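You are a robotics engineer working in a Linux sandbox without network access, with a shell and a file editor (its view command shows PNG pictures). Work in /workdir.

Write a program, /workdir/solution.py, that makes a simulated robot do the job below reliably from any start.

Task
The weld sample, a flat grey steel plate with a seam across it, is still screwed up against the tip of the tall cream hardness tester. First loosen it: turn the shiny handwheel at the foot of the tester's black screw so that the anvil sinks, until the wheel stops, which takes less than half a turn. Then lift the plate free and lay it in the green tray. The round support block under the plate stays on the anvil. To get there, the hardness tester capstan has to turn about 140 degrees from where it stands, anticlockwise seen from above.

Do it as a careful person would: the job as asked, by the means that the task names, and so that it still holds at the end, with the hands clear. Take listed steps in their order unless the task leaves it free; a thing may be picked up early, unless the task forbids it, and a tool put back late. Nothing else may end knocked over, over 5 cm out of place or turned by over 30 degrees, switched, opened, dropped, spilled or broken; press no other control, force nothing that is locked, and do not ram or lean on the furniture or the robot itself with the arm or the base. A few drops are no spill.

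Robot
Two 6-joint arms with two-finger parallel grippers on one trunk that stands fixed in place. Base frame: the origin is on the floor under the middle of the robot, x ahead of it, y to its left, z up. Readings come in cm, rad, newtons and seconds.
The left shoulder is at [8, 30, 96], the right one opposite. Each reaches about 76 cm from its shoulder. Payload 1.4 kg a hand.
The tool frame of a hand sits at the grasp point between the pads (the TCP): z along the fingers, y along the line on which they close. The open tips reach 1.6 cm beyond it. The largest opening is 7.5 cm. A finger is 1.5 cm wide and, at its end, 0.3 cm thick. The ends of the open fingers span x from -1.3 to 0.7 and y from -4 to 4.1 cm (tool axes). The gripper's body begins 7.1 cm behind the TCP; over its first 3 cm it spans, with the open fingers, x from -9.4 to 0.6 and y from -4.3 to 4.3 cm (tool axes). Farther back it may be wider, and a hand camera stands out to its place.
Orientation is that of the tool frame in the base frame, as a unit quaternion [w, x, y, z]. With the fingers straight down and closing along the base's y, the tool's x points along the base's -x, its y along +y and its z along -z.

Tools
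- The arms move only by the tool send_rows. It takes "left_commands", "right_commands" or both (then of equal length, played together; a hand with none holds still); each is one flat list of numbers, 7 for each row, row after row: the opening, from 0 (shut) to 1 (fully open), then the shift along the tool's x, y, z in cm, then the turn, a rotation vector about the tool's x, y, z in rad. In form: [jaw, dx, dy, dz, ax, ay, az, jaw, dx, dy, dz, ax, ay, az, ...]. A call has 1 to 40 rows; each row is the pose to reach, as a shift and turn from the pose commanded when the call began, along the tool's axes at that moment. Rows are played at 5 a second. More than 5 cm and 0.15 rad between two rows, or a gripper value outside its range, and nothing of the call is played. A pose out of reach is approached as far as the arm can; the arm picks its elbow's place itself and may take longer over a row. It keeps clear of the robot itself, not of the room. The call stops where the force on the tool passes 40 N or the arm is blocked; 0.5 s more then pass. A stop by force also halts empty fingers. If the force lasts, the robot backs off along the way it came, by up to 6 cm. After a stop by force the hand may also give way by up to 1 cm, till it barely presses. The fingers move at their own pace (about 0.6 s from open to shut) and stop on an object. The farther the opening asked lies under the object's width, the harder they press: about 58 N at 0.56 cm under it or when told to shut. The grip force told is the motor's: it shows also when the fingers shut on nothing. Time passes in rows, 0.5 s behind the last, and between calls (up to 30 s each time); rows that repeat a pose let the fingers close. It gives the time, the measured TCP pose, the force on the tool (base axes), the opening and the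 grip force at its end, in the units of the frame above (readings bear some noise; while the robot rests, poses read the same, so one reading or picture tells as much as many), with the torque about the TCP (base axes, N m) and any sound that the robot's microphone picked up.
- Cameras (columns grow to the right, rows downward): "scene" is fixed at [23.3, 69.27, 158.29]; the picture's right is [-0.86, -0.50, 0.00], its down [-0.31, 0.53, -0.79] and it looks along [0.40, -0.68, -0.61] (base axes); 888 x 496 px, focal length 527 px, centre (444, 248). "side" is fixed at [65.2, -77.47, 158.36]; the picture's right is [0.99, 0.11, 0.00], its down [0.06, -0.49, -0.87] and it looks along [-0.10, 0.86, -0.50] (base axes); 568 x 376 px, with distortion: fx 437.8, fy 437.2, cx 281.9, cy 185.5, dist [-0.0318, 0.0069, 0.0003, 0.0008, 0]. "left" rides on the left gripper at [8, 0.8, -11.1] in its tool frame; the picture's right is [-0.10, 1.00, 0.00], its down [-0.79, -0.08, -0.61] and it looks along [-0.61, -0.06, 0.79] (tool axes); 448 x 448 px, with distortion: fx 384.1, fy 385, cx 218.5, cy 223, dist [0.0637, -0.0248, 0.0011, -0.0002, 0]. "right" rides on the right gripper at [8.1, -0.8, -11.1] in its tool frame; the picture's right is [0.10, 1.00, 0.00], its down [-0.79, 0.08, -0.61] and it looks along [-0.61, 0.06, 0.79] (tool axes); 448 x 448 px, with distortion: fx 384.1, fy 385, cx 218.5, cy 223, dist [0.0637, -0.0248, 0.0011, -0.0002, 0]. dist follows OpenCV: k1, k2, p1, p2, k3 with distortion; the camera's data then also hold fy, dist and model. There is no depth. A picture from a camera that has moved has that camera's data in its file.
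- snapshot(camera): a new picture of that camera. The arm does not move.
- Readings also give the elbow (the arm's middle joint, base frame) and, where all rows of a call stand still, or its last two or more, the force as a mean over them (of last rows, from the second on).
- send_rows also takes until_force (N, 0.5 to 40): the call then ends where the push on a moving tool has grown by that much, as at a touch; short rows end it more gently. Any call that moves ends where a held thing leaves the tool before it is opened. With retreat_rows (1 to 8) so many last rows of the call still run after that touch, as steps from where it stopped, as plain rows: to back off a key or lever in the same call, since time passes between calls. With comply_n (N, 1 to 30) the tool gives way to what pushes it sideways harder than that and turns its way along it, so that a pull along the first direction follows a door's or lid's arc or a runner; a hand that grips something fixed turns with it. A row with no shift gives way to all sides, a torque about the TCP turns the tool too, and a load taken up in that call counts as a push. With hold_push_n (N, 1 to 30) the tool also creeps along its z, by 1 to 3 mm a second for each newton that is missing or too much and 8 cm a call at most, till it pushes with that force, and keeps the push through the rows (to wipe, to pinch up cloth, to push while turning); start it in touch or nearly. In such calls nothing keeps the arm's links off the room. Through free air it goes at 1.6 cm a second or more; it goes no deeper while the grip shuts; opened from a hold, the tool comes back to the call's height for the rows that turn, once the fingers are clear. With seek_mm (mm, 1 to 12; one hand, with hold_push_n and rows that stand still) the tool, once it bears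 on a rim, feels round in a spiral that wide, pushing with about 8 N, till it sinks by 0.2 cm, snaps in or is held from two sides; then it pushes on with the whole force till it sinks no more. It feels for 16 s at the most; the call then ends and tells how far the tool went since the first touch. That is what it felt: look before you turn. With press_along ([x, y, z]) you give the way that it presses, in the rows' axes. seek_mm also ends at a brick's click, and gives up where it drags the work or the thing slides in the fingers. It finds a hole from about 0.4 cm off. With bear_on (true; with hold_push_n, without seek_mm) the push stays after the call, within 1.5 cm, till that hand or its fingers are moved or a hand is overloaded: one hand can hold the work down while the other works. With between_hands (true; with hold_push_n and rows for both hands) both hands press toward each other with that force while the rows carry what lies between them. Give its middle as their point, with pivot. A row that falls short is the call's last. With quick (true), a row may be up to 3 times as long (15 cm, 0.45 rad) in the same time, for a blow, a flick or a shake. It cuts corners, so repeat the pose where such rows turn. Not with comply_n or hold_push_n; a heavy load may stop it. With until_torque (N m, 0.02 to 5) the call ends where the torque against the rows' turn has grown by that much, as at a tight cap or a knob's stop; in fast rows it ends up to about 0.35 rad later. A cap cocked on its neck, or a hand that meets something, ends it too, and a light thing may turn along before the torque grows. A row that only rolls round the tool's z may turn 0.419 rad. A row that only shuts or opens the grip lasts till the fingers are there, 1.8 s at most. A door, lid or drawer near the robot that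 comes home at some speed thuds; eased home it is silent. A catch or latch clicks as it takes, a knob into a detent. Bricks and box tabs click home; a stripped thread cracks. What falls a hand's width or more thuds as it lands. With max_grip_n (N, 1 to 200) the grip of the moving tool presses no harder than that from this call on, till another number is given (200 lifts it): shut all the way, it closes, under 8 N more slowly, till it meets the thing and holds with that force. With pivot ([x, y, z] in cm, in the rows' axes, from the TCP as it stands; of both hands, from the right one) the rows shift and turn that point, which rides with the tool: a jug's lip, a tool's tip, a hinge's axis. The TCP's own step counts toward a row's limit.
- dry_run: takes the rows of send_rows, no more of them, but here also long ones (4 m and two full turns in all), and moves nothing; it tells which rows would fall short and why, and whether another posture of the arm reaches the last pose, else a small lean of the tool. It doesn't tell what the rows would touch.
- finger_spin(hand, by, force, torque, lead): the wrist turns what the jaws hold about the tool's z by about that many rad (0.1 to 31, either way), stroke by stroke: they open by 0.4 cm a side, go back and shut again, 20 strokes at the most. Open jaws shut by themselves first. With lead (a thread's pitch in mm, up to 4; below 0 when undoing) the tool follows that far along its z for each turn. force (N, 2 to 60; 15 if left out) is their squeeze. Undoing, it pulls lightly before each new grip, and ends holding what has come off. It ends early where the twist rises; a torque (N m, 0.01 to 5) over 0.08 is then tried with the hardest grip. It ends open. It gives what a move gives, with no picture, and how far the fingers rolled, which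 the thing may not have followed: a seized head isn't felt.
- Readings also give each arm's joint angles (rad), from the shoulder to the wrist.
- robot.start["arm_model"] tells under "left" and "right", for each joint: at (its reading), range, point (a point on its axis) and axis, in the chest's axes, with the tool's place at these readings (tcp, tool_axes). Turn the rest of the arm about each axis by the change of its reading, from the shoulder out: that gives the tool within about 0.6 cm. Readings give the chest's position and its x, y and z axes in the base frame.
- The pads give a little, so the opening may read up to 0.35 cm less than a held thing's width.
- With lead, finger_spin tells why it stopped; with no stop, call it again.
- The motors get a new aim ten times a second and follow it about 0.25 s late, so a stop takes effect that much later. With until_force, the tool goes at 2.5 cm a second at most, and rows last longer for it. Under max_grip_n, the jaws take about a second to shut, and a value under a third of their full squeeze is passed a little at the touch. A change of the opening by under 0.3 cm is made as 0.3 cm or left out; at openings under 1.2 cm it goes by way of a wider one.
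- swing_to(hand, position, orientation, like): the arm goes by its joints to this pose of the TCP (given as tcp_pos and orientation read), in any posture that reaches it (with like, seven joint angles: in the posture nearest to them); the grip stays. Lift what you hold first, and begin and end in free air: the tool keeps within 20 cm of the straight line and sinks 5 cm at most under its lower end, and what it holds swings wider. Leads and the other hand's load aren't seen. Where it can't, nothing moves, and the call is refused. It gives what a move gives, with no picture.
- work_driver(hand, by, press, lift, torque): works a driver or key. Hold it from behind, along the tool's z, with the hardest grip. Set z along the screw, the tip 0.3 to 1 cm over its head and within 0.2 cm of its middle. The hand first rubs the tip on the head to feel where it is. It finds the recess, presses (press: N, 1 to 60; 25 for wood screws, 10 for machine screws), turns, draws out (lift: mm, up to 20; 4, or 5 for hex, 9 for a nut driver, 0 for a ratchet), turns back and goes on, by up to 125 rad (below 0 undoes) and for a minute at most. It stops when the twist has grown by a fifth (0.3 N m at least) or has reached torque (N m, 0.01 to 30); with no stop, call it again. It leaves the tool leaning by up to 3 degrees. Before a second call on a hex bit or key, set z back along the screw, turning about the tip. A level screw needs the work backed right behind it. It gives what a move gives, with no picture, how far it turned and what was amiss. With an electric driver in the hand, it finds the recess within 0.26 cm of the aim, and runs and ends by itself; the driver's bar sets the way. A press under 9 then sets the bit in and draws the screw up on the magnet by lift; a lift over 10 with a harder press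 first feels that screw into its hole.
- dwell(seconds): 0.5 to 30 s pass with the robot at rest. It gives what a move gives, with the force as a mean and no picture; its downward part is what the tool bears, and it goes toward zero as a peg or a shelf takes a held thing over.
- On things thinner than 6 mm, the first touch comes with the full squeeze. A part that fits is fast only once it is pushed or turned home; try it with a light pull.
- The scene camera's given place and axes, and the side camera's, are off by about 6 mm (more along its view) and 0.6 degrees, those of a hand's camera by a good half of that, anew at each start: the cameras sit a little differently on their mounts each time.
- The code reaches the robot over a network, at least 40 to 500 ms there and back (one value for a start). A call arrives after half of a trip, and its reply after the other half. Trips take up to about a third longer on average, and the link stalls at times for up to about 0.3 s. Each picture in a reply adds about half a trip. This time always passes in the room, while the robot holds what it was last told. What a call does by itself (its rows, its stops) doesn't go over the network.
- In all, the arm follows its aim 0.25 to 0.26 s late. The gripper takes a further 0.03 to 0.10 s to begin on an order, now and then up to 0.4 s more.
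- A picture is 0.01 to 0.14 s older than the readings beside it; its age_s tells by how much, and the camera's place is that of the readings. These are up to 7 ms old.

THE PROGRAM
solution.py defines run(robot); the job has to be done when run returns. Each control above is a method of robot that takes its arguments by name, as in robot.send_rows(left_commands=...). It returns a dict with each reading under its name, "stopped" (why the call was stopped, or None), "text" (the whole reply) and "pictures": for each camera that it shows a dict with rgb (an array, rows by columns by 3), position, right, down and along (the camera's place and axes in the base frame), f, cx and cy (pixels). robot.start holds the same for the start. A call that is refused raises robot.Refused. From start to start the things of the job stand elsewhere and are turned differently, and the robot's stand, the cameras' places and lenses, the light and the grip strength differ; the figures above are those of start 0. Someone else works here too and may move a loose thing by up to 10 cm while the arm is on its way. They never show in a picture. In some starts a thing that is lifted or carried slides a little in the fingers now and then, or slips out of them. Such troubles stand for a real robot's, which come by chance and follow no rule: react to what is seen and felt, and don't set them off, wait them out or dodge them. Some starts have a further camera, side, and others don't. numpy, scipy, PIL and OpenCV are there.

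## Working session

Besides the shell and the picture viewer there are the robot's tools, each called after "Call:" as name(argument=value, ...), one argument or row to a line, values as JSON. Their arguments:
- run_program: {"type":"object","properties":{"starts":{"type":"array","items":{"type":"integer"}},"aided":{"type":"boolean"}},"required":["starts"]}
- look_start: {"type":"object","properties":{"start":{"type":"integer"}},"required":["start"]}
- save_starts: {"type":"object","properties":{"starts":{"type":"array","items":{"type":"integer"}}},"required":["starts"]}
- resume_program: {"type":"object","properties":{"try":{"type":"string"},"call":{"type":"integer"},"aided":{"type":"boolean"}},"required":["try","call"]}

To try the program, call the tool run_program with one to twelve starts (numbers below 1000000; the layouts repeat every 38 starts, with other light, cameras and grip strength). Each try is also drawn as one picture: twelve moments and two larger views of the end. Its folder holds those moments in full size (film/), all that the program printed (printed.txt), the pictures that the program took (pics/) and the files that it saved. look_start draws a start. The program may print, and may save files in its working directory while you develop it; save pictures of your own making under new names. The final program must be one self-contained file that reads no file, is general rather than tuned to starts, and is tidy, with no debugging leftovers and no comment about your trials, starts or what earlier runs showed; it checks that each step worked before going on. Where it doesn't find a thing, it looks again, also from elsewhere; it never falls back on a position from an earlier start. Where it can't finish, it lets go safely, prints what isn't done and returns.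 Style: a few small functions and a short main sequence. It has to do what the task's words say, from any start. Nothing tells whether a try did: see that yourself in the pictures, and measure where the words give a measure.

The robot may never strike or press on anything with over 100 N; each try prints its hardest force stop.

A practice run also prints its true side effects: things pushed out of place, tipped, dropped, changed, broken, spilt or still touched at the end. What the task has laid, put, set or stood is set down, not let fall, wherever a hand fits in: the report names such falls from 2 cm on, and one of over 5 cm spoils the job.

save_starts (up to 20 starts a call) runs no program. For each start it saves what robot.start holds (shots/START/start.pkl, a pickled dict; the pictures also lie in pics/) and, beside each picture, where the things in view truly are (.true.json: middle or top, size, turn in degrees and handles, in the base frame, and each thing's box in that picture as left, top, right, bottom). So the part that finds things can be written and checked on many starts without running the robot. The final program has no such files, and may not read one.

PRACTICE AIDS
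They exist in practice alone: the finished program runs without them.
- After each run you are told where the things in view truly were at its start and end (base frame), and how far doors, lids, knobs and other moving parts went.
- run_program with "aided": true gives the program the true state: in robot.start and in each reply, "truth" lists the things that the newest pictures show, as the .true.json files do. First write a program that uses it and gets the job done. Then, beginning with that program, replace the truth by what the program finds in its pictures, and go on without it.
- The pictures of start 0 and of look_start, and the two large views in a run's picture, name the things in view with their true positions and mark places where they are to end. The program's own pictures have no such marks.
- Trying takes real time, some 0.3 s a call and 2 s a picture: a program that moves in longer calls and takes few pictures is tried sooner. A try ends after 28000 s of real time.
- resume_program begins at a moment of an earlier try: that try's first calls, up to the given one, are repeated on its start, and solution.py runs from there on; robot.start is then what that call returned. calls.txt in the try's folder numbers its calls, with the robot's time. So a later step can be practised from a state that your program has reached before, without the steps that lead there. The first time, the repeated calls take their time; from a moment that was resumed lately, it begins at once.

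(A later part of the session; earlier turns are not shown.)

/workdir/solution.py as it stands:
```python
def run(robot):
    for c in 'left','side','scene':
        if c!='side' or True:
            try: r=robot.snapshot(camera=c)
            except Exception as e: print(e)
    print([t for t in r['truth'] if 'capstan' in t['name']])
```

```bash
cd /workdir && ls && cat build.sh && cat a_geom.py && cat b_vision.py
```

```text
a_geom.py
b_vision.py
build.sh
c_arm.py
cam.py
d_find.py
dbg.py
e1.py
e2.py
e3.py
e4.py
e5.py
e6.py
e7.py
e_steps.py
e_steps_v1.py
exp_open.py
fit1.pkl
fit2.pkl
kin.py
lib.py
lib2.py
m.png
mk.sh
model.txt
mont.py
off.py
pics
runs
shots
show.sh
solution.py
start0
summ.py
t1.py
t10.py
t11.py
t12.py
t13.py
t14.py
t15.py
t16.py
t17.py
t18.py
t2.py
t3.py
t4.py
t5.py
t6.py
t7.py
t8.py
t9.py
v
vis.py
x1.py
#!/bin/bash
cat a_geom.py b_vision.py c_arm.py $(ls d_find.py e_steps.py 2>/dev/null) "$@" > solution.py
"""Loosen the hardness tester's handwheel, take out the weld sample and lay it in the green tray.

The left hand turns the wheel by its peg and draws the plate out with level fingers, which alone reach that far.
Level fingers do not fit into the tray, so the plate is set down on the bench and taken again from above.
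The joints are soft and have play: before each touch the hand's camera measures where the hand truly is.
Lengths are in cm, poses are 4x4 matrices in the base frame; yaw, pitch, roll and peg angles are in degrees.
"""
from copy import copy
from itertools import product

import cv2
import numpy as np
from numpy.linalg import inv, norm
from scipy.spatial.transform import Rotation

BENCH = 86.0            # height of the bench top
TURN = 140              # turn of the wheel down to its stop
SINK = 0.39             # the anvil sinks by this much over that turn
PEG_RADIUS = 5.5        # distance of the wheel's peg from the screw's axis
PLATE_WEIGHT = 8.1      # N
PLATE_WIDTH = 6.0
FULL_OPENING = 7.5


class Unfinished(Exception):
    """A step did not work and cannot be made up for."""


# ---------------------------------------------------------------- poses

def rotation(vector):
    return cv2.Rodrigues(np.asarray(vector, float))[0]


def rotvec(R):
    return Rotation.from_matrix(R).as_rotvec()


def pose(p=(0, 0, 0), R=np.eye(3)):
    T = np.eye(4)
    T[:3, :3], T[:3, 3] = R, p
    return T


def shift(x=0, y=0, z=0):
    return pose((x, y, z))


def flat(x, y, z, yaw=0):
    return pose((x, y, z), rotation([0, 0, np.radians(yaw)]))


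def tool(p, yaw, pitch, roll=0):
    """Hand at p whose fingers point along yaw, pitch below the horizon."""
    return pose(p, Rotation.from_euler('ZYZ', [yaw, pitch + 90, roll], degrees=True).as_matrix())


def heading(vector):
    return np.degrees(np.arctan2(vector[1], vector[0]))


def at(T, points):
    return np.asarray(points, float) @ T[:3, :3].T + T[:3, 3]


def gap(A, B):
    """Shift and rotation vector that lead from A to B."""
    return np.r_[B[:3, 3] - A[:3, 3], rotvec(B[:3, :3] @ A[:3, :3].T)]


def moved(T, step):
    return pose(T[:3, 3] + step[:3], rotation(step[3:]) @ T[:3, :3])


def turned_about(point, R):
    return pose(point - R @ point, R)


def line(A, B, step=2.5, turn=0.1):
    g = gap(A, B)
    n = int(max(norm(g[:3]) / step, norm(g[3:]) / turn)) + 1
    return [moved(A, g * k / n) for k in range(1, n + 1)]


# ---------------------------------------------------------------- shapes of the things

def segment(a, b):
    """Points along a straight edge, each with the edge's direction."""
    a, b = np.array(a, float), np.array(b, float)
    n = max(2, int(norm(b - a) / 0.4))
    return np.c_[a + np.outer((np.arange(n) + 0.5) / n, b - a), np.tile((b - a) / norm(b - a), (n, 1))]


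class Box:
    def __init__(self, low, high):
        self.low, self.high = np.array(low, float), np.array(high, float)
        self.corners = np.array(list(product(*zip(low, high))), float)
        self.all_edges = np.vstack([segment(a, b) for a, b in product(self.corners, self.corners)
                                    if (a < b).sum() == 1 and (a <= b).all()])

    def edges(self, eye):
        return self.all_edges

    def hides(self, points, eye):
        rays = points - eye + 1e-9
        a, b = (self.low + 0.03 - eye) / rays, (self.high - 0.03 - eye) / rays
        return np.maximum(np.minimum(a, b).max(1), 0) < np.minimum(np.maximum(a, b).min(1), 1)


class Cylinder:
    def __init__(self, radius, bottom, top, axis=(0, 0), rims=True):
        self.radius, self.bottom, self.top, self.axis, self.rims = radius, bottom, top, np.array(axis, float), rims

    def edges(self, eye):
        to_eye = eye[:2] - self.axis
        a = np.radians(heading(to_eye)) + np.arccos(min(1, self.radius / norm(to_eye))) * np.array([-1, 1])
        found = [segment([*p, self.bottom], [*p, self.top]) for p in self.axis + self.radius * np.c_[np.cos(a), np.sin(a)]]
        a = np.linspace(0, 2 * np.pi, int(14 * self.radius), endpoint=False)
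        ring = self.axis + self.radius * np.c_[np.cos(a), np.sin(a)]
        found += [np.c_[ring, z + 0 * a, -np.sin(a), np.cos(a), 0 * a] for z in (self.bottom, self.top) if self.rims]
        return np.vstack(found)

    def hides(self, points, eye):
        rays, e = points - eye + 1e-9, eye[:2] - self.axis
        A, B = (rays[:, :2] ** 2).sum(1), rays[:, :2] @ e
        root = np.sqrt(np.maximum(B * B - A * (e @ e - (self.radius - 0.03) ** 2), 0))
        a, b = (self.bottom + 0.03 - eye[2]) / rays[:, 2], (self.top - 0.03 - eye[2]) / rays[:, 2]
        enter, leave = np.maximum((-B - root) / A, np.minimum(a, b)), np.minimum((-B + root) / A, np.maximum(a, b))
        return np.maximum(enter, 0) < np.minimum(leave, 1)


class Shape:
    """Parts whose edges are looked for, and solids that hide those edges."""

    def __init__(self, parts, solids, middle):
        self.parts, self.solids, self.middle = parts, solids, middle

    def outline(self, view, T):
        """Visible edge points of the shape at T: in its own frame, in the picture, and the edges' normals there."""
        eye = at(inv(T), view.T[:3, 3])
        edges = np.vstack([part.edges(eye) for part in self.parts])
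        for solid in self.solids:
            edges = edges[~solid.hides(edges[:, :3], eye)]
        pixels = view.project(at(T, edges[:, :3]))
        along = view.project(at(T, edges[:, :3] + 0.01 * edges[:, 3:])) - pixels
        return edges[:, :3], pixels, along[:, ::-1] * [-1, 1] / (norm(along, axis=1, keepdims=True) + 1e-9)


def peg_at(angle, z=0):
    return at(flat(0, 0, z, angle), [PEG_RADIUS, 0, 0])


def peg_shape(angle, bottom=100.8):
    return Cylinder(0.65, bottom, 105.05, peg_at(angle)[:2])


def tester_shape(sink=0.0, angle=None):
    """Wheel, screw, anvil, block, plate and tip, about the screw's axis; heights count from the floor."""
    parts = [Cylinder(7.5, 99, 100.8), Cylinder(1.65, 101.8, 113.4 - sink, rims=False),
             Cylinder(4, 113.4 - sink, 115.4 - sink), Cylinder(3.2, 115.4 - sink, 118.4 - sink),
             Box((-7.7, -3, 118.4 - sink), (3.3, 3, 120 - sink)),
             Cylinder(0.53, 120.8, 123.5, rims=False), Cylinder(2, 123.5, 127.1)]
    parts += [] if angle is None else [peg_shape(angle)]
    return Shape(parts, parts + [Box((-10.2, -10.5, BENCH), (30, 10.5, 98.4)), Box((-6, -8, 127.2), (30, 8, 160))], (0, 0, 112))


SLAB = Box((-5.5, -3, 0), (5.5, 3, 1.6))
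PLATE = Shape([SLAB], [SLAB], (0, 0, 0.8))
TRAY = Shape([Box((-7.9, -5.9, 0.1), (7.9, 5.9, 5.9)), Box((-7.45, -5.45, 0.4), (7.45, 5.45, 5.9))],
             [Box((-7.9, -5.9, 0.1), (7.9, 5.9, 0.4)), Box((-7.9, -5.9, 0.1), (-7.45, 5.9, 5.9)), Box((7.45, -5.9, 0.1), (7.9, 5.9, 5.9)),
              Box((-7.9, -5.9, 0.1), (7.9, -5.45, 5.9)), Box((-7.9, 5.45, 0.1), (7.9, 5.9, 5.9))], (0, 0, 3))


# ---------------------------------------------------------------- pictures

class View:
    """A picture with its camera's pose T; `free` marks the pixels that count."""

    def __init__(self, picture):
        self.rgb = np.ascontiguousarray(picture['rgb'])
        self.height, self.width = self.rgb.shape[:2]
        self.T = camera_pose(picture)
        self.focal = np.array([picture['f'], picture.get('fy', picture['f'])])
        self.centre = np.array([picture['cx'], picture['cy']]) - 0.5
        self.k1, self.k2 = picture.get('dist', (0, 0))[:2]
        smooth = cv2.GaussianBlur(np.sqrt(self.rgb.astype(np.float32)), (0, 0), 0.9)
        self.slopes = cv2.Sobel(smooth, -1, 1, 0) / 8, cv2.Sobel(smooth, -1, 0, 1) / 8
        self.free = np.ones((self.height, self.width), np.uint8)

    def project(self, points):
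        local = (points - self.T[:3, 3]) @ self.T[:3, :3]
        n = local[..., :2] / np.maximum(local[..., 2:], 1e-3)
        r2 = np.minimum((n * n).sum(-1, keepdims=True), 2)
        return n * (1 + self.k1 * r2 + self.k2 * r2 * r2) * self.focal + self.centre

    def ray(self, pixel):
        return self.T[:3, :3] @ np.r_[(pixel - self.centre) / self.focal, 1]

    def on_level(self, pixel, z):
        ray = self.ray(pixel)
        return self.T[:3, 3] + ray * (z - self.T[2, 3]) / ray[2]

    def silhouette(self, points):
        mask = np.zeros_like(self.free)
        cv2.fillConvexPoly(mask, cv2.convexHull(np.clip(self.project(points), -3000, 3000).round().astype(np.int32)), 1)
        return mask

    def blank(self, points, margin=8):
        self.free[cv2.dilate(self.silhouette(points), np.ones((2 * margin + 1,) * 2, np.uint8)) > 0] = 0

    def only(self, mask):
        view = copy(self)
        view.free = self.free * mask
        return view

    def sees(self, pixels):
        u, v = np.moveaxis(np.clip(pixels, 0, [self.width - 1, self.height - 1]).round().astype(int), -1, 0)
        return (u > 1) & (v > 1) & (u < self.width - 2) & (v < self.height - 2) & (self.free[v, u] > 0)

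    def across(self, pixels, normals, offsets):
        """Strength of the edges that run the right way, at offsets along each pixel's normal."""
        spots = (pixels[:, None] + offsets[:, None] * normals[:, None]).astype(np.float32)
        gx, gy = (cv2.remap(slope, spots, None, cv2.INTER_LINEAR) for slope in self.slopes)
        nx, ny = normals[:, None, :1], normals[:, None, 1:]
        return np.maximum(norm(gx * nx + gy * ny, axis=-1) - norm(gy * nx - gx * ny, axis=-1), 0) * self.sees(spots)

    def edge_maps(self, reach):
        """For twelve directions, how much more of an edge each pixel is than its surroundings; padded for slide()."""
        gx, gy = self.slopes
        maps = []
        for a in np.arange(12) * np.pi / 12:
            c, s = np.cos(a), np.sin(a)
            edge = norm(c * gx + s * gy, axis=-1) - 2 * norm(c * gy - s * gx, axis=-1)
            edge = np.clip(edge / 0.35, 0, 1).astype(np.float32) * self.free
            edge = cv2.GaussianBlur(cv2.dilate(edge, np.ones((3, 3), np.uint8)), (0, 0), 1.5)
            maps.append(np.pad(edge - cv2.blur(edge, (25, 25)), 2 * reach))
        return maps


def camera_pose(picture):
    axes = np.c_[picture['right'], picture['down'], picture['along']]
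    return pose(picture['position'], Rotation.from_matrix(axes).as_matrix())


def slide(maps, pixels, normals, reach):
    """Best score of an outline moved by up to `reach` pixels each way, and that move."""
    size = 2 * reach + 1
    scores = np.zeros((size, size), np.float32)
    directions = np.round(np.arctan2(normals[:, 1], normals[:, 0]) / np.pi * 12).astype(int) % 12
    for (u, v), k in zip(pixels.round().astype(int) + reach, directions):
        if 0 <= u <= maps[k].shape[1] - size and 0 <= v <= maps[k].shape[0] - size:
            scores += maps[k][v:v + size, u:u + size]
    return scores.max(), np.array(np.unravel_index(scores.argmax(), scores.shape))[::-1] - reach


def refine(view, shape, T, prior, spread):
    """Pull the shape's outline onto the picture's edges. Returns the pose, the points that match, and their share."""
    stiffness = np.diag(1 / np.square(spread))
    for reach in (10, 8, 6, 4, 3, 3, 2, 2):
        points, pixels, normals = shape.outline(view, T)
        seen = view.sees(pixels)
        points, pixels, normals = points[seen], pixels[seen], normals[seen]
        if len(points) < 15:
            return T, 0, 0
        offsets = np.arange(-reach, reach + 0.1, 0.5)
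        edge = view.across(pixels, normals, offsets)
        before, here, after = edge[:, :-2], edge[:, 1:-1], edge[:, 2:]
        peaks = here * ((here >= after) & (here > before))
        best = np.arange(len(points)), (np.minimum(peaks, 0.6) * np.exp(-(offsets[1:-1] / reach) ** 2)).argmax(1)
        trust = np.clip(peaks[best] / 0.25, 0, 1) ** 2
        bend = np.minimum(before - 2 * here + after, -1e-6)
        miss = offsets[1:-1][best[1]] + np.clip(0.25 * (before - after) / bend, -0.5, 0.5)[best]
        middle = shift(*shape.middle)

        def nudged(step):
            return moved(T @ middle, step) @ inv(middle)

        J = np.stack([((view.project(at(nudged(d), points)) - pixels) * normals).sum(1) / 1e-4 for d in np.eye(6) * 1e-4], 1)
        step = np.zeros(6)
        for _ in range(4):
            w = 0.3 * trust / (1 + ((miss - J @ step) / (0.25 * reach)) ** 2) ** 2
            step = np.linalg.solve(J.T @ (J * w[:, None]) + stiffness, J.T @ (w * miss) + stiffness @ gap(T @ middle, prior @ middle))
        T = nudged(step)
    matched = (trust * (np.abs(miss - J @ step) < 1)).sum()
    return T, matched, matched / len(points)


def fit(view, shape, guesses, reach=80):
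    """Pose of a shape in a hand camera's picture, which may be some cm and degrees off. Returns it and the matched share."""
    maps, eye, trials = view.edge_maps(reach), view.T[:3, 3], []
    for guess, spin, scale in product(guesses, (-0.1, -0.05, 0, 0.05, 0.1), (0.9, 0.95, 1, 1.05, 1.1)):
        sight = at(guess, shape.middle) - eye
        T = pose(sight * (scale - 1)) @ turned_about(eye, rotation(spin * sight / norm(sight))) @ guess
        _, pixels, normals = shape.outline(view, T)
        score, move = slide(maps, pixels, normals, reach)
        if score > 0 and view.sees(pixels + move).any():
            spot = pixels[view.sees(pixels + move)].mean(0)
            a, b = view.ray(spot), view.ray(spot + move)
            trials.append((score, turned_about(eye, rotation(np.cross(a, b) / norm(a) / norm(b))) @ T, guess))
    trials = [(guesses[0], guesses[0])] + [trial[1:] for trial in sorted(trials, key=lambda trial: -trial[0])[:4]]
    T, _, share = max((refine(view, shape, T, guess, [3, 3, 3, 0.06, 0.06, 0.08]) for T, guess in trials), key=lambda r: r[1])
    return T, share
```

```bash
cd /workdir && cat c_arm.py && cat d_find.py
```

```text
# ---------------------------------------------------------------- arms

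class Arm:
    """One arm. `read` is the tool's pose as the motors tell it, `T` as it truly is, `aim` as last commanded."""

    JOINTS = [0, 1, 3, 4, 5, 6]
    STIFFNESS = np.array([80, 80, 80, 10, 10, 10])                      # N m / rad
    FRICTION = np.array([0.007, 0.012, 0.012, 0.008, 0.008, 0.008])     # rad by which a joint trails
    WRIST = shift(-4.4, 0, -24)                                         # most of the play lies here

    def __init__(self, robot, side):
        self.robot, self.side, start = robot, side, robot.start
        model = start['arm_model'][side]
        self.zero, self.limits, self.points, axes = (np.array(model[k])[self.JOINTS] for k in ('at', 'range', 'point', 'axis'))
        self.axes = axes / norm(axes, axis=1, keepdims=True)
        self.chest = pose(start['chest position'], np.array(start['chest axes']).T)
        self.tcp = pose(model['tcp'], Rotation.from_matrix(np.array(model['tool_axes']).T).as_matrix())
        self.shoulder = at(self.chest, self.points[1])
        self.take(start)
        self.aim = self.home = self.read
        self.mount = inv(self.read) @ camera_pose(start['pictures'][side])
        self.opening, self.error = FULL_OPENING, np.zeros(6)

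    def take(self, reply):
        orientation = Rotation.from_quat(np.roll(reply[self.side + '_orientation'], -1))
        self.read = pose(reply[self.side + '_tcp_pos'], orientation.as_matrix())
        self.width = reply[self.side + '_width']
        self.joints = np.array(reply[self.side + '_joint angles'])[self.JOINTS]

    @property
    def T(self):
        return moved(self.read @ self.WRIST, self.error) @ inv(self.WRIST)

    def forward(self, joints):
        """Tool pose and Jacobian."""
        T, axes, points = self.chest, [], []
        for axis, point, turn in zip(self.axes, self.points, joints - self.zero):
            axes.append(T[:3, :3] @ axis)
            points.append(at(T, point))
            T = T @ turned_about(point, rotation(axis * turn))
        T = T @ self.tcp
        return T, np.c_[np.cross(axes, T[:3, 3] - points), axes].T

    def inverse(self, T, joints):
        """Joint angles for a pose as read, and how far they miss it."""
        weights = np.array([1, 1, 1, 20, 20, 20])
        for _ in range(30):
            reached, J = self.forward(joints)
            miss, J = gap(reached, T) * weights, J * weights[:, None]
            if norm(miss) < 0.02:
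                break
            step = np.linalg.solve(J.T @ J + np.eye(6), J.T @ miss)
            joints = np.clip(joints + step * min(1, 0.5 / np.abs(step).max()), *self.limits.T)
        return joints, norm(miss)

    def as_read(self, T):
        return moved(T @ self.WRIST, -self.error) @ inv(self.WRIST)

    def sag(self, joints, load):
        """By how much the joints give way to a load (N) in the hand."""
        return self.forward(joints)[1][2] * load / 100 / self.STIFFNESS

    def margin(self, T, load=0.0):
        """How far the joints stay from their limits and the elbow from its full stretch (rad); below 0 is out of reach."""
        joints, miss = self.inverse(self.as_read(T), self.zero)
        joints = joints + self.sag(joints, load)
        return min(joints[2] - 0.65, *(joints - self.limits[:, 0]), *(self.limits[:, 1] - joints)) - miss

    def first_easy(self, poses, load=0.0):
        """The first of the poses that is reached with ease, else the easiest."""
        margins = []
        for T in poses:
            margins.append(self.margin(T, load))
            if margins[-1] > 0.07:
                break
        return poses[np.argmax(margins)]

    def eased(self, T):
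        """T with the fingers leaned away from the shoulder as far as it takes to reach it with ease."""
        axis = np.cross(T[:3, 3] - self.shoulder, [0, 0, 1])
        return self.first_easy([moved(T, np.r_[0, 0, 0, axis / norm(axis) * lean]) for lean in np.arange(0, 0.6, 0.05)])

    def play(self, aims, **options):
        """Send poses as rows. Returns why the call was stopped, if it was; the robot then aims at where it stood."""
        rows = [[self.opening / FULL_OPENING, *gap(np.eye(4), inv(self.aim) @ aim)] for aim in aims]
        reply = self.robot.send_rows(**{self.side + '_commands': np.ravel(rows).tolist()}, **options)
        self.take(reply)
        self.aim = aims[-1]
        if reply['stopped']:
            sunk = self.sag(self.joints, PLATE_WEIGHT * (self.holds_plate() and self.T[2, 3] > BENCH + 4))
            self.aim = moved(self.read, gap(self.forward(self.joints)[0], self.forward(self.joints + sunk)[0]))
        return reply['stopped']

    def follow(self, poses, load=0.0, trim=0.0, **options):
        """Go through true poses, leading the joints by their friction and by their sag under a load (N).

        Tells whether the move ran to its end.
        """
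        joints, lead, aims = self.inverse(self.read, self.joints)[0], 0, [self.aim]
        for T, weight in zip(poses, np.broadcast_to(load, len(poses))):
            last, joints = joints, self.inverse(self.as_read(T), joints)[0]
            lead = np.clip(lead + 2 * (joints - last), -self.FRICTION, self.FRICTION)
            led = np.clip(joints + lead + self.sag(joints, weight) + trim, *self.limits.T)
            aims += line(aims[-1], self.forward(led)[0], 4.8, 0.145)
        for first in range(1, len(aims), 40):
            if self.play(aims[first:first + 40], **options):
                return False
        return True

    def go(self, *targets, step=2.5, **options):
        corners = [self.T, *targets]
        return self.follow([T for A, B in zip(corners, targets) for T in line(A, B, step)], **options)

    def settle(self, T, step=2.5, load=0.0, tolerance=0.25):
        """Go to T and take out what the joints' friction leaves."""
        self.go(T, step=step, load=load)
        trim = 0
        for _ in range(3):
            if norm(gap(self.T, T)[:3]) < tolerance:
                break
            trim = trim + 0.4 * (self.inverse(self.as_read(T), self.joints)[0] - self.inverse(self.read, self.joints)[0])
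            self.follow([T], load, trim)

    def park(self):
        self.go(self.eased(shift(-6, np.copysign(6, self.shoulder[1]), 14) @ self.home))

    def grip(self, opening, **options):
        self.opening = opening
        self.play([self.aim], **options)

    def holds_plate(self):
        return self.opening == 0 and abs(self.width - PLATE_WIDTH) < 0.5

    def view(self):
        """Picture of the hand's camera with the fingers left out."""
        view = View(self.robot.snapshot(camera=self.side)['pictures'][self.side])
        self.read = view.T @ inv(self.mount)
        view.T = self.T @ self.mount
        finger = np.array([(0.5, 0, 1.7), (0.5, 0.4, 1.7), (-0.9, 0, 1.7), (0.7, 2.2, -4), (0.7, 2.5, -6.5), (0.7, 0, -6.5),
                           (-9.4, 0, -6.5)]) + [0, self.width / 2, 0]
        for part in finger, finger * [1, -1, 1], Box((-9, -4.5, -8), (0.7, 4.5, -5.8)).corners:
            view.blank(at(self.T, part))
        return view

    def correct(self, seen, true):
        """A thing that lies at `true` was seen at `seen`: put the difference down to the arm."""
        self.error = gap(self.read @ self.WRIST, true @ inv(seen) @ self.T @ self.WRIST)



# ---------------------------------------------------------------- finding the things

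def search(view, shape, guesses, reach=40):
    """Pose of a shape that stands upright at a known height near one of the guesses. Returns it and the matched share."""
    maps, trials = view.edge_maps(reach), []
    for T in guesses:
        middle = at(T, shape.middle)
        score, move = slide(maps, *shape.outline(view, T)[1:], reach)
        if score > 0:
            spot = view.project(middle)
            trials.append((score, pose(view.on_level(spot + move, middle[2]) - view.on_level(spot, middle[2])) @ T))
    trials = [T for _, T in sorted(trials, key=lambda trial: -trial[0])[:4]] or guesses[:1]
    T, _, share = max((refine(view, shape, T, T, [3, 3, 0.1, 0.005, 0.005, 0.1]) for T in trials), key=lambda r: r[1])
    return T, share


def green(view):
    r, g, b = np.moveaxis(cv2.blur(view.rgb, (3, 3)).astype(float), -1, 0)
    return ((g > 1.25 * r + 6) & (g > 1.08 * b + 4)).astype(np.uint8) * view.free


def bench_edge(view, tester):
    """The bench's front edge is the straight line before the tester where light turns to dark: its strength, yaw and distance."""
    depth, side = np.meshgrid(np.arange(14, 45, 0.2), np.arange(-60, 20.0), indexing='ij')
    light, trials = np.log(view.rgb.astype(np.float32).mean(-1) + 10), []
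    for yaw in np.arange(-15, 15.1):
        frame = flat(*tester[:2, 3], BENCH, yaw)
        front_face_seen = at(inv(frame), view.T[:3, 3])[0] < -depth
        pixels = view.project(at(frame, np.dstack([-depth, side, -2.5 * front_face_seen]))).astype(np.float32)
        strip = cv2.remap(light, pixels, None, cv2.INTER_LINEAR, borderMode=cv2.BORDER_REPLICATE)
        on_top = (strip[:-4] > np.median(strip[:40]) - 0.3) & view.sees(pixels[2:-2])
        drop = (np.tanh((strip[:-4] - strip[4:]) / 0.4) * on_top).mean(1)
        trials.append((drop.max(), yaw, depth[drop.argmax() + 2, 0]))
    return max(trials)


def spot_tray(view):
    """The tray is the largest green patch over the bench within the arms' reach. Returns its pose and the matched share."""
    patch = green(view) * view.silhouette(Box((40, -75, BENCH), (85, 50, BENCH + 6)).corners)
    count, labels, stats, centres = cv2.connectedComponentsWithStats(cv2.dilate(patch, np.ones((9, 9), np.uint8)))
    if count < 2:
        return None, 0
    largest = 1 + stats[1:, cv2.CC_STAT_AREA].argmax()
    x, y, _ = view.on_level(centres[largest], BENCH + 3)
    view = view.only(labels == largest)
    T, _ = search(view, TRAY, [flat(x, y, BENCH, yaw) for yaw in range(-90, 90, 10)])
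    inside, patch = view.silhouette(at(T, TRAY.parts[0].corners)), patch * view.free
    return T, (inside * patch).sum() / (inside.sum() + 5 * (patch > inside).sum() + 1)


def match_tray(view, tray):
    """Move the tray over the bench till its silhouette covers the green pixels. Returns its pose and the overlap."""
    patch = green(view)

    def overlap(T):
        inside = view.silhouette(at(T, TRAY.parts[0].all_edges[::3, :3])) & view.free
        return np.count_nonzero(inside & patch) / (np.count_nonzero(patch) + 0.4 * np.count_nonzero(inside > patch) + 500)

    for step in 3, 1.5, 0.7, 0.7, 0.3:
        moves = np.array(list(product(range(-3, 4), range(-3, 4), [0], (-3, 0, 3)))) * step
        tray = tray @ flat(*max(moves, key=lambda move: overlap(tray @ flat(*move)) - 0.002 * norm(move)))
    return tray, overlap(tray)


def peg_angle(view, tester):
    """Angle at which the black peg's upper end stands out most from its surroundings, and by how much."""
    def silhouette(part):
        return view.silhouette(at(tester, part.edges(np.array([99, 0, 0]))[:, :3]))

    light, trials = np.log(view.rgb.astype(np.float32).mean(-1) + 10), []
    clear = view.free > silhouette(Cylinder(1.9, 101, 112))
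    for angle in range(90, 300):
        end = silhouette(peg_shape(angle, 103.5))
        inside, around = clear & (end > 0), clear & (cv2.dilate(end, np.ones((7, 7), np.uint8)) > silhouette(peg_shape(angle)))
        if inside.any() and around.any():
            trials.append(((light[around].mean() - light[inside].mean()) * inside.sum() / end.sum(), angle))
    return max(trials, default=(0, None))[::-1]


def spot_tester(view):
    return search(view, tester_shape(), [flat(x, y, 0) for x in (66, 76, 86) for y in range(-30, 41, 10)])


def spot_plate(view):
    """The plate on the bench. It is also tried a little higher and lower, as the camera may be tilted."""
    places = [(x, y) for x in range(48, 73, 8) for y in range(-52, 45, 8) if view.sees(view.project(np.array([x, y, BENCH])))]
    guesses = [flat(x, y, BENCH + z, yaw) for (x, y), z, yaw in product(places, (0, -2.5, 2.5), range(-90, 90, 12))]
    T, share = search(view, PLATE, guesses) if guesses else (None, 0)
    return share and flat(*T[:2, 3], BENCH, heading(T[:, 0])), share


def find(robot, arms, name, spot, enough, pitch=70):
    """Look with the fixed cameras, then with the given hands from over the bench's edge. Returns the pose and the view."""
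    def views():
        for camera in 'scene', 'side':
            if camera in robot.start['pictures']:
                yield View(robot.snapshot(camera=camera)['pictures'][camera])
        for arm in arms:
            for share_of_the_way in 0.8, 0.2:
                arm.go(arm.eased(tool((42, share_of_the_way * arm.home[1, 3], 110), 0, pitch)))
                yield arm.view()
            arm.park()

    for view in views():
        T, share = spot(view)
        if share > enough:
            return T, view
    raise Unfinished(f'the {name} was not found')
```

```bash
cd /workdir && cat e_steps.py
```

```text
# ---------------------------------------------------------------- the handwheel

def align(arm, shape, T, enough=0.42):
    """Measure the arm's error on a thing that lies at T. Returns the picture, or None if the thing does not show."""
    view = arm.view()
    seen, share = fit(view, shape, [T])
    if share > enough:
        arm.correct(seen, T)
        view.T = arm.T @ arm.mount
        return view


def read_wheel(left, tester, sink, sides):
    """Angle of the wheel's peg, from the first of the sides (yaws) from which it stands out."""
    for yaw in sides:
        left.go(left.first_easy([tester @ flat(0, 0, 0, yaw) @ tool((-24, 0, 113 - k), 0, 37 - 2.4 * k) for k in range(7)]))
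        view = align(left, tester_shape(sink), tester)
        angle, contrast = peg_angle(view, tester) if view else (None, 0)
        if contrast > 0.55:
            return angle
    raise Unfinished('the handwheel and its peg were not found')


def wipe_peg(left, tester, angle, stop):
    """Push the peg round with the pad of the open left finger, which at the end presses on it and drags it to the stop.

    The hand is rolled so that its camera clears the tester's foot.
    """
    def pad_at(angle):
        yaw, aside = np.interp(angle - stop, (-110, -40), (-25, -3)), np.interp(angle - stop, (-45, -10), (0.65, -0.85))
        return tester @ flat(*peg_at(angle, 103.3), yaw) @ tool((-0.3, aside, 0), 0, -3, -35) @ shift(-0.6, -FULL_OPENING / 2)

    angle = min(angle, stop - 70)
    first = shift(y=2) @ pad_at(angle)
    left.go(shift(z=2) @ first @ shift(z=-9))
    align(left, tester_shape(0, angle), tester)
    left.settle(first, step=1.5, tolerance=0.5)
    left.go(*[T for T in map(pad_at, np.arange(angle, stop + 11, 5)) if left.margin(T) > -0.15], step=0.6)
    beside = shift(y=1.2, z=0.5) @ left.T
    for _ in range(3):
        if left.go(beside, shift(z=1.5) @ beside @ shift(z=-10), step=1):
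            break


def loosen(left, tester):
    start = angle = read_wheel(left, tester, 0, (-8, 12, -35))
    for _ in range(5):
        wipe_peg(left, tester, angle, start + TURN)
        angle = read_wheel(left, tester, SINK, (-33, -8, 12))
        if angle > start + TURN - 6:
            return
    raise Unfinished(f'the handwheel turned only {angle - start} degrees and is not at its stop')


# ---------------------------------------------------------------- the plate

def from_above(pitch):
    """The hand in the frame of the plate that it takes from above."""
    return tool((0, 0, 0.9), 0, pitch) @ shift(0.3, 0, -1.5)


def strain(arm, T):
    """Cost of a pose: the degrees by which the hand has to lean, and much more where that does not help."""
    easy = arm.eased(T)
    return np.degrees(norm(gap(T, easy)[3:])) + 200 * max(0, -arm.margin(easy))


def plan_laying(arm, pitch, tray):
    """Cost and turn of the easiest way to lay the plate in the tray."""
    return min((strain(arm, tray @ flat(0, 0, 2, half + skew) @ from_above(pitch)) + 0.8 * abs(skew), half + skew)
               for half, skew in product((0, 180), (0, -7, 7, -14, 14)))


def plan(arms, places, tray):
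    """The easiest way into the tray from any of these places of the plate, each with its own cost: arm, pitch, place."""
    ways = []
    for arm, pitch in product(arms, (60, 55, 50, 45)):
        laying = plan_laying(arm, pitch, tray)[0] + 0.3 * (60 - pitch)
        for cost, plate in places if laying < 60 else []:
            picking = 100 * max(0, 0.15 - arm.margin(shift(z=2) @ plate @ from_above(pitch)))
            ways.append((cost + picking + laying, arm, pitch, plate))
    if not ways or min(way[0] for way in ways) > 100:
        raise Unfinished('no hand reaches both the plate and the tray')
    return min(ways, key=lambda way: way[0])[1:]


def level_at(left, place):
    """The left hand with the plate at a place on the bench, its fingers as level as the laden wrist allows."""
    return left.first_easy([place @ tool((-0.8, 0, 0.4), 0, pitch) for pitch in range(-4, 30, 3)], PLATE_WEIGHT)


def resting_places(left, tester, edge, tray):
    """Free places on the bench with their costs, so near its edge that the camera under level fingers hangs beside it."""
    sides, places = at(inv(tester) @ tray, TRAY.parts[0].corners)[:, 1], []
    for y, yaw in product(range(-34, 9, 2), (0, 15)):
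        place, room = tester @ flat(5.2 - edge, y, BENCH, yaw), y - sides.max()
        if room > 10:
            hand = level_at(left, place)
            if left.margin(hand, PLATE_WEIGHT) > 0:
                places.append((-25 * hand[2, 2] + 0.4 * max(0, 18 - room) - 0.05 * y + 0.1 * yaw, place))
    return places


def ease(A, B, rows):
    return [moved(A, gap(A, B) * (1 - np.cos(np.pi * k / rows)) / 2) for k in range(1, rows + 1)]


def grip_on_anvil(left, tester):
    """Take the plate by its long sides, as near its middle as the arm reaches. Returns how far the middle lies ahead."""
    def level(x):
        return tester @ tool((x, 0, 118.9), 0, -12)

    for _ in range(3):
        for x in -15, -10.5:
            left.settle(level(x), tolerance=0.5)
            align(left, tester_shape(SINK), tester)
        left.settle(level(-10.5), tolerance=0.15)
        left.settle(left.first_easy([level(x) for x in np.arange(-3, -5.1, -0.5)]), step=1)
        left.grip(0)
        if left.holds_plate():
            return -2.2 - at(inv(tester), left.T[:3, 3])[0]
        left.grip(FULL_OPENING)
    raise Unfinished('the plate could not be gripped')


def take_out(left, tester, place):
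    """Draw the plate out and set it down on the bench, in one move, as the wrist cannot bear it at rest. Returns its place."""
    reach = grip_on_anvil(left, tester)
    way = [left.T] * 2 + ease(left.T, shift(-15, 0, 0.3) @ left.T, 11)
    for back in 0, 1.5, 3:
        down = level_at(left, shift(-back) @ place)
        way += ease(way[-1], shift(z=12) @ down, 13) + ease(shift(z=12) @ down, down, 10) + [down] * 4
        left.follow(way, [3.5, 7] + [8.5] * (len(way) - 6) + [6, 3, 0, 0])
        if not left.holds_plate() or left.T[2, 3] < BENCH + 4.5:
            break
        way = [left.T] * 2
    plate = flat(*left.T[:2, 3], BENCH, heading(left.T[:, 1]) - 90) @ shift(reach)
    left.grip(FULL_OPENING)
    left.go(shift(-2, 0, 5) @ down, shift(-7, 0, 14) @ down)
    left.park()
    return plate


def pick(arm, plate, pitch):
    """Grip the plate on the bench. Tells whether the hand has it."""
    grasp = plate @ from_above(pitch)
    arm.go(arm.eased(shift(z=4) @ grasp @ shift(z=-14)))
    for back in 9, 3:
        arm.settle(arm.eased(grasp @ shift(z=-back)), tolerance=0.5)
        if not align(arm, PLATE, plate, 0.5):
            return False
    arm.settle(grasp @ shift(z=-3), tolerance=0.15)
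    arm.go(shift(z=-0.7) @ grasp, step=0.6)
    arm.grip(0)
    return arm.holds_plate()


def sight_tray(robot, arm, held, tray):
    """Look past the held plate at the tray, which may have been moved. Returns its pose and whether the hand is set on it."""
    view = arm.view()
    view.blank(at(held, SLAB.corners), 15)
    seen, overlap = match_tray(view, tray)
    if overlap < 0.7:
        seen = find(robot, [], 'tray', spot_tray, 0.35)[0]
        return seen, norm(gap(seen, tray)[:3]) < 1.5
    if norm(gap(seen, tray)[:3]) > 3:
        return seen, False
    arm.correct(refine(view, TRAY, seen, pose(seen[:3, 3], tray[:3, :3]), [2, 2, 1, 0.05, 0.05, 0.05])[0], tray)
    return tray, True


def carry(arm, T):
    """The way of the laden hand up to the height that clears the tray's rim and over to T."""
    rise = BENCH + 12 - arm.T[2, 3]
    way = [arm.T] + (ease(arm.T, arm.eased(shift(z=rise) @ arm.T), 9) if rise > 2 else [])
    return way + ease(way[-1], arm.eased(T), int(norm(gap(way[-1], T)[:3]) / 1.8) + 3)


def lower(arm, down):
    """Bring the plate over its place and down till it rests, in one move. Tells whether it came all the way down."""
    way = carry(arm, shift(z=8.5) @ down)
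    way += way[-1:] + line(way[-1], shift(z=-0.7) @ arm.eased(down), 0.7)
    arm.follow(way + way[-1:] * 3, [PLATE_WEIGHT] * len(way) + [5, 2, 0])
    return arm.holds_plate() and arm.T[2, 3] < down[2, 3] + 2.5


def bring_to_tray(robot, arm, pitch, plate, tray):
    """Lift the gripped plate and lower it into the tray. Returns the tray's pose if the plate rests there."""
    held = inv(arm.T) @ plate
    hand = shift(-np.clip((from_above(pitch) @ held)[0, 3], -1.5, 1.5)) @ from_above(pitch)
    for _ in range(4):
        cost, turn = plan_laying(arm, pitch, tray)
        if cost < 30 and arm.holds_plate():
            way = carry(arm, tray @ flat(0, 0, 0, turn) @ tool((-8.5, 0, 12.2), 0, 45))
            arm.follow(way, [5] + [PLATE_WEIGHT] * (len(way) - 1))
        if cost < 30 and arm.holds_plate():
            tray, sighted = sight_tray(robot, arm, arm.T @ held, tray)
            if sighted and lower(arm, tray @ flat(0, 0, 0.4, plan_laying(arm, pitch, tray)[1]) @ hand):
                return tray


def let_go(arm):
    """The fingers fill the tray's width: they slide up the resting plate with the lightest grip before they open."""
    if arm.holds_plate():
        arm.grip(0, max_grip_n=1)
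        clear = shift(z=1) @ arm.T
        for pull in range(1, 9):
            if arm.T[2, 3] < clear[2, 3] - 0.15:
                arm.follow([clear], pull)
    arm.grip(6.35, max_grip_n=200)
    arm.go(arm.eased(shift(z=max(0, BENCH + 12 - arm.T[2, 3])) @ arm.T), step=1)
    arm.grip(FULL_OPENING)


def lies_in_tray(arm, tray):
    facing = flat(*tray[:3, 3], heading(tray[:3, 3] - arm.shoulder))
    arm.go(arm.first_easy([facing @ tool((-back, 0, 15), 0, 68) for back in range(9, 20, 2)]))
    view = arm.view()
    tray, overlap = match_tray(view, tray)
    middle = view.silhouette(at(tray, Box((-3, -0.5, 1.9), (3, 0.5, 2)).corners)) & view.free
    return overlap > 0.5 and 2 * np.count_nonzero(middle & green(view)) < np.count_nonzero(middle)


def lay_in_tray(robot, arm, pitch, plate, tray):
    """Move the plate from the bench into the tray, or else put it back. Tells whether it is seen to lie in the tray."""
    laid = None
    try:
        if pick(arm, plate, pitch):
            laid = bring_to_tray(robot, arm, pitch, plate, tray)
    finally:
        if laid is None and arm.holds_plate():
            lower(arm, plate @ from_above(pitch))
        let_go(arm)
    return lies_in_tray(arm, tray if laid is None else laid)


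def move_plate(robot, arms, tester, edge):
    tray, _ = find(robot, arms[1:], 'tray', spot_tray, 0.45)
    arm, pitch, plate = plan(arms, resting_places(arms[0], tester, edge, tray), tray)
    plate = take_out(arms[0], tester, plate)
    for _ in range(4):
        if lay_in_tray(robot, arm, pitch, plate, tray):
            return
        arm.park()
        tray, _ = find(robot, arms[1:], 'tray', spot_tray, 0.45)
        plate, _ = find(robot, arms, 'plate', spot_plate, 0.6)
        arm, pitch, plate = plan(arms, [(0, plate), (0, plate @ flat(0, 0, 0, 180))], tray)
    raise Unfinished('the plate is not in the tray')


def run(robot):
    left, right = arms = Arm(robot, 'left'), Arm(robot, 'right')
    try:
        tester, view = find(robot, arms, 'tester', spot_tester, 0.4, 35)
        _, yaw, edge = bench_edge(view, tester)
        tester = flat(*tester[:2, 3], 0, yaw)
        right.park()
        left.park()
        loosen(left, tester)
        move_plate(robot, arms, tester, edge)
    except (Unfinished, robot.Refused) as trouble:
        print('Not done:', trouble)
    for arm in arms:
        arm.park()
```

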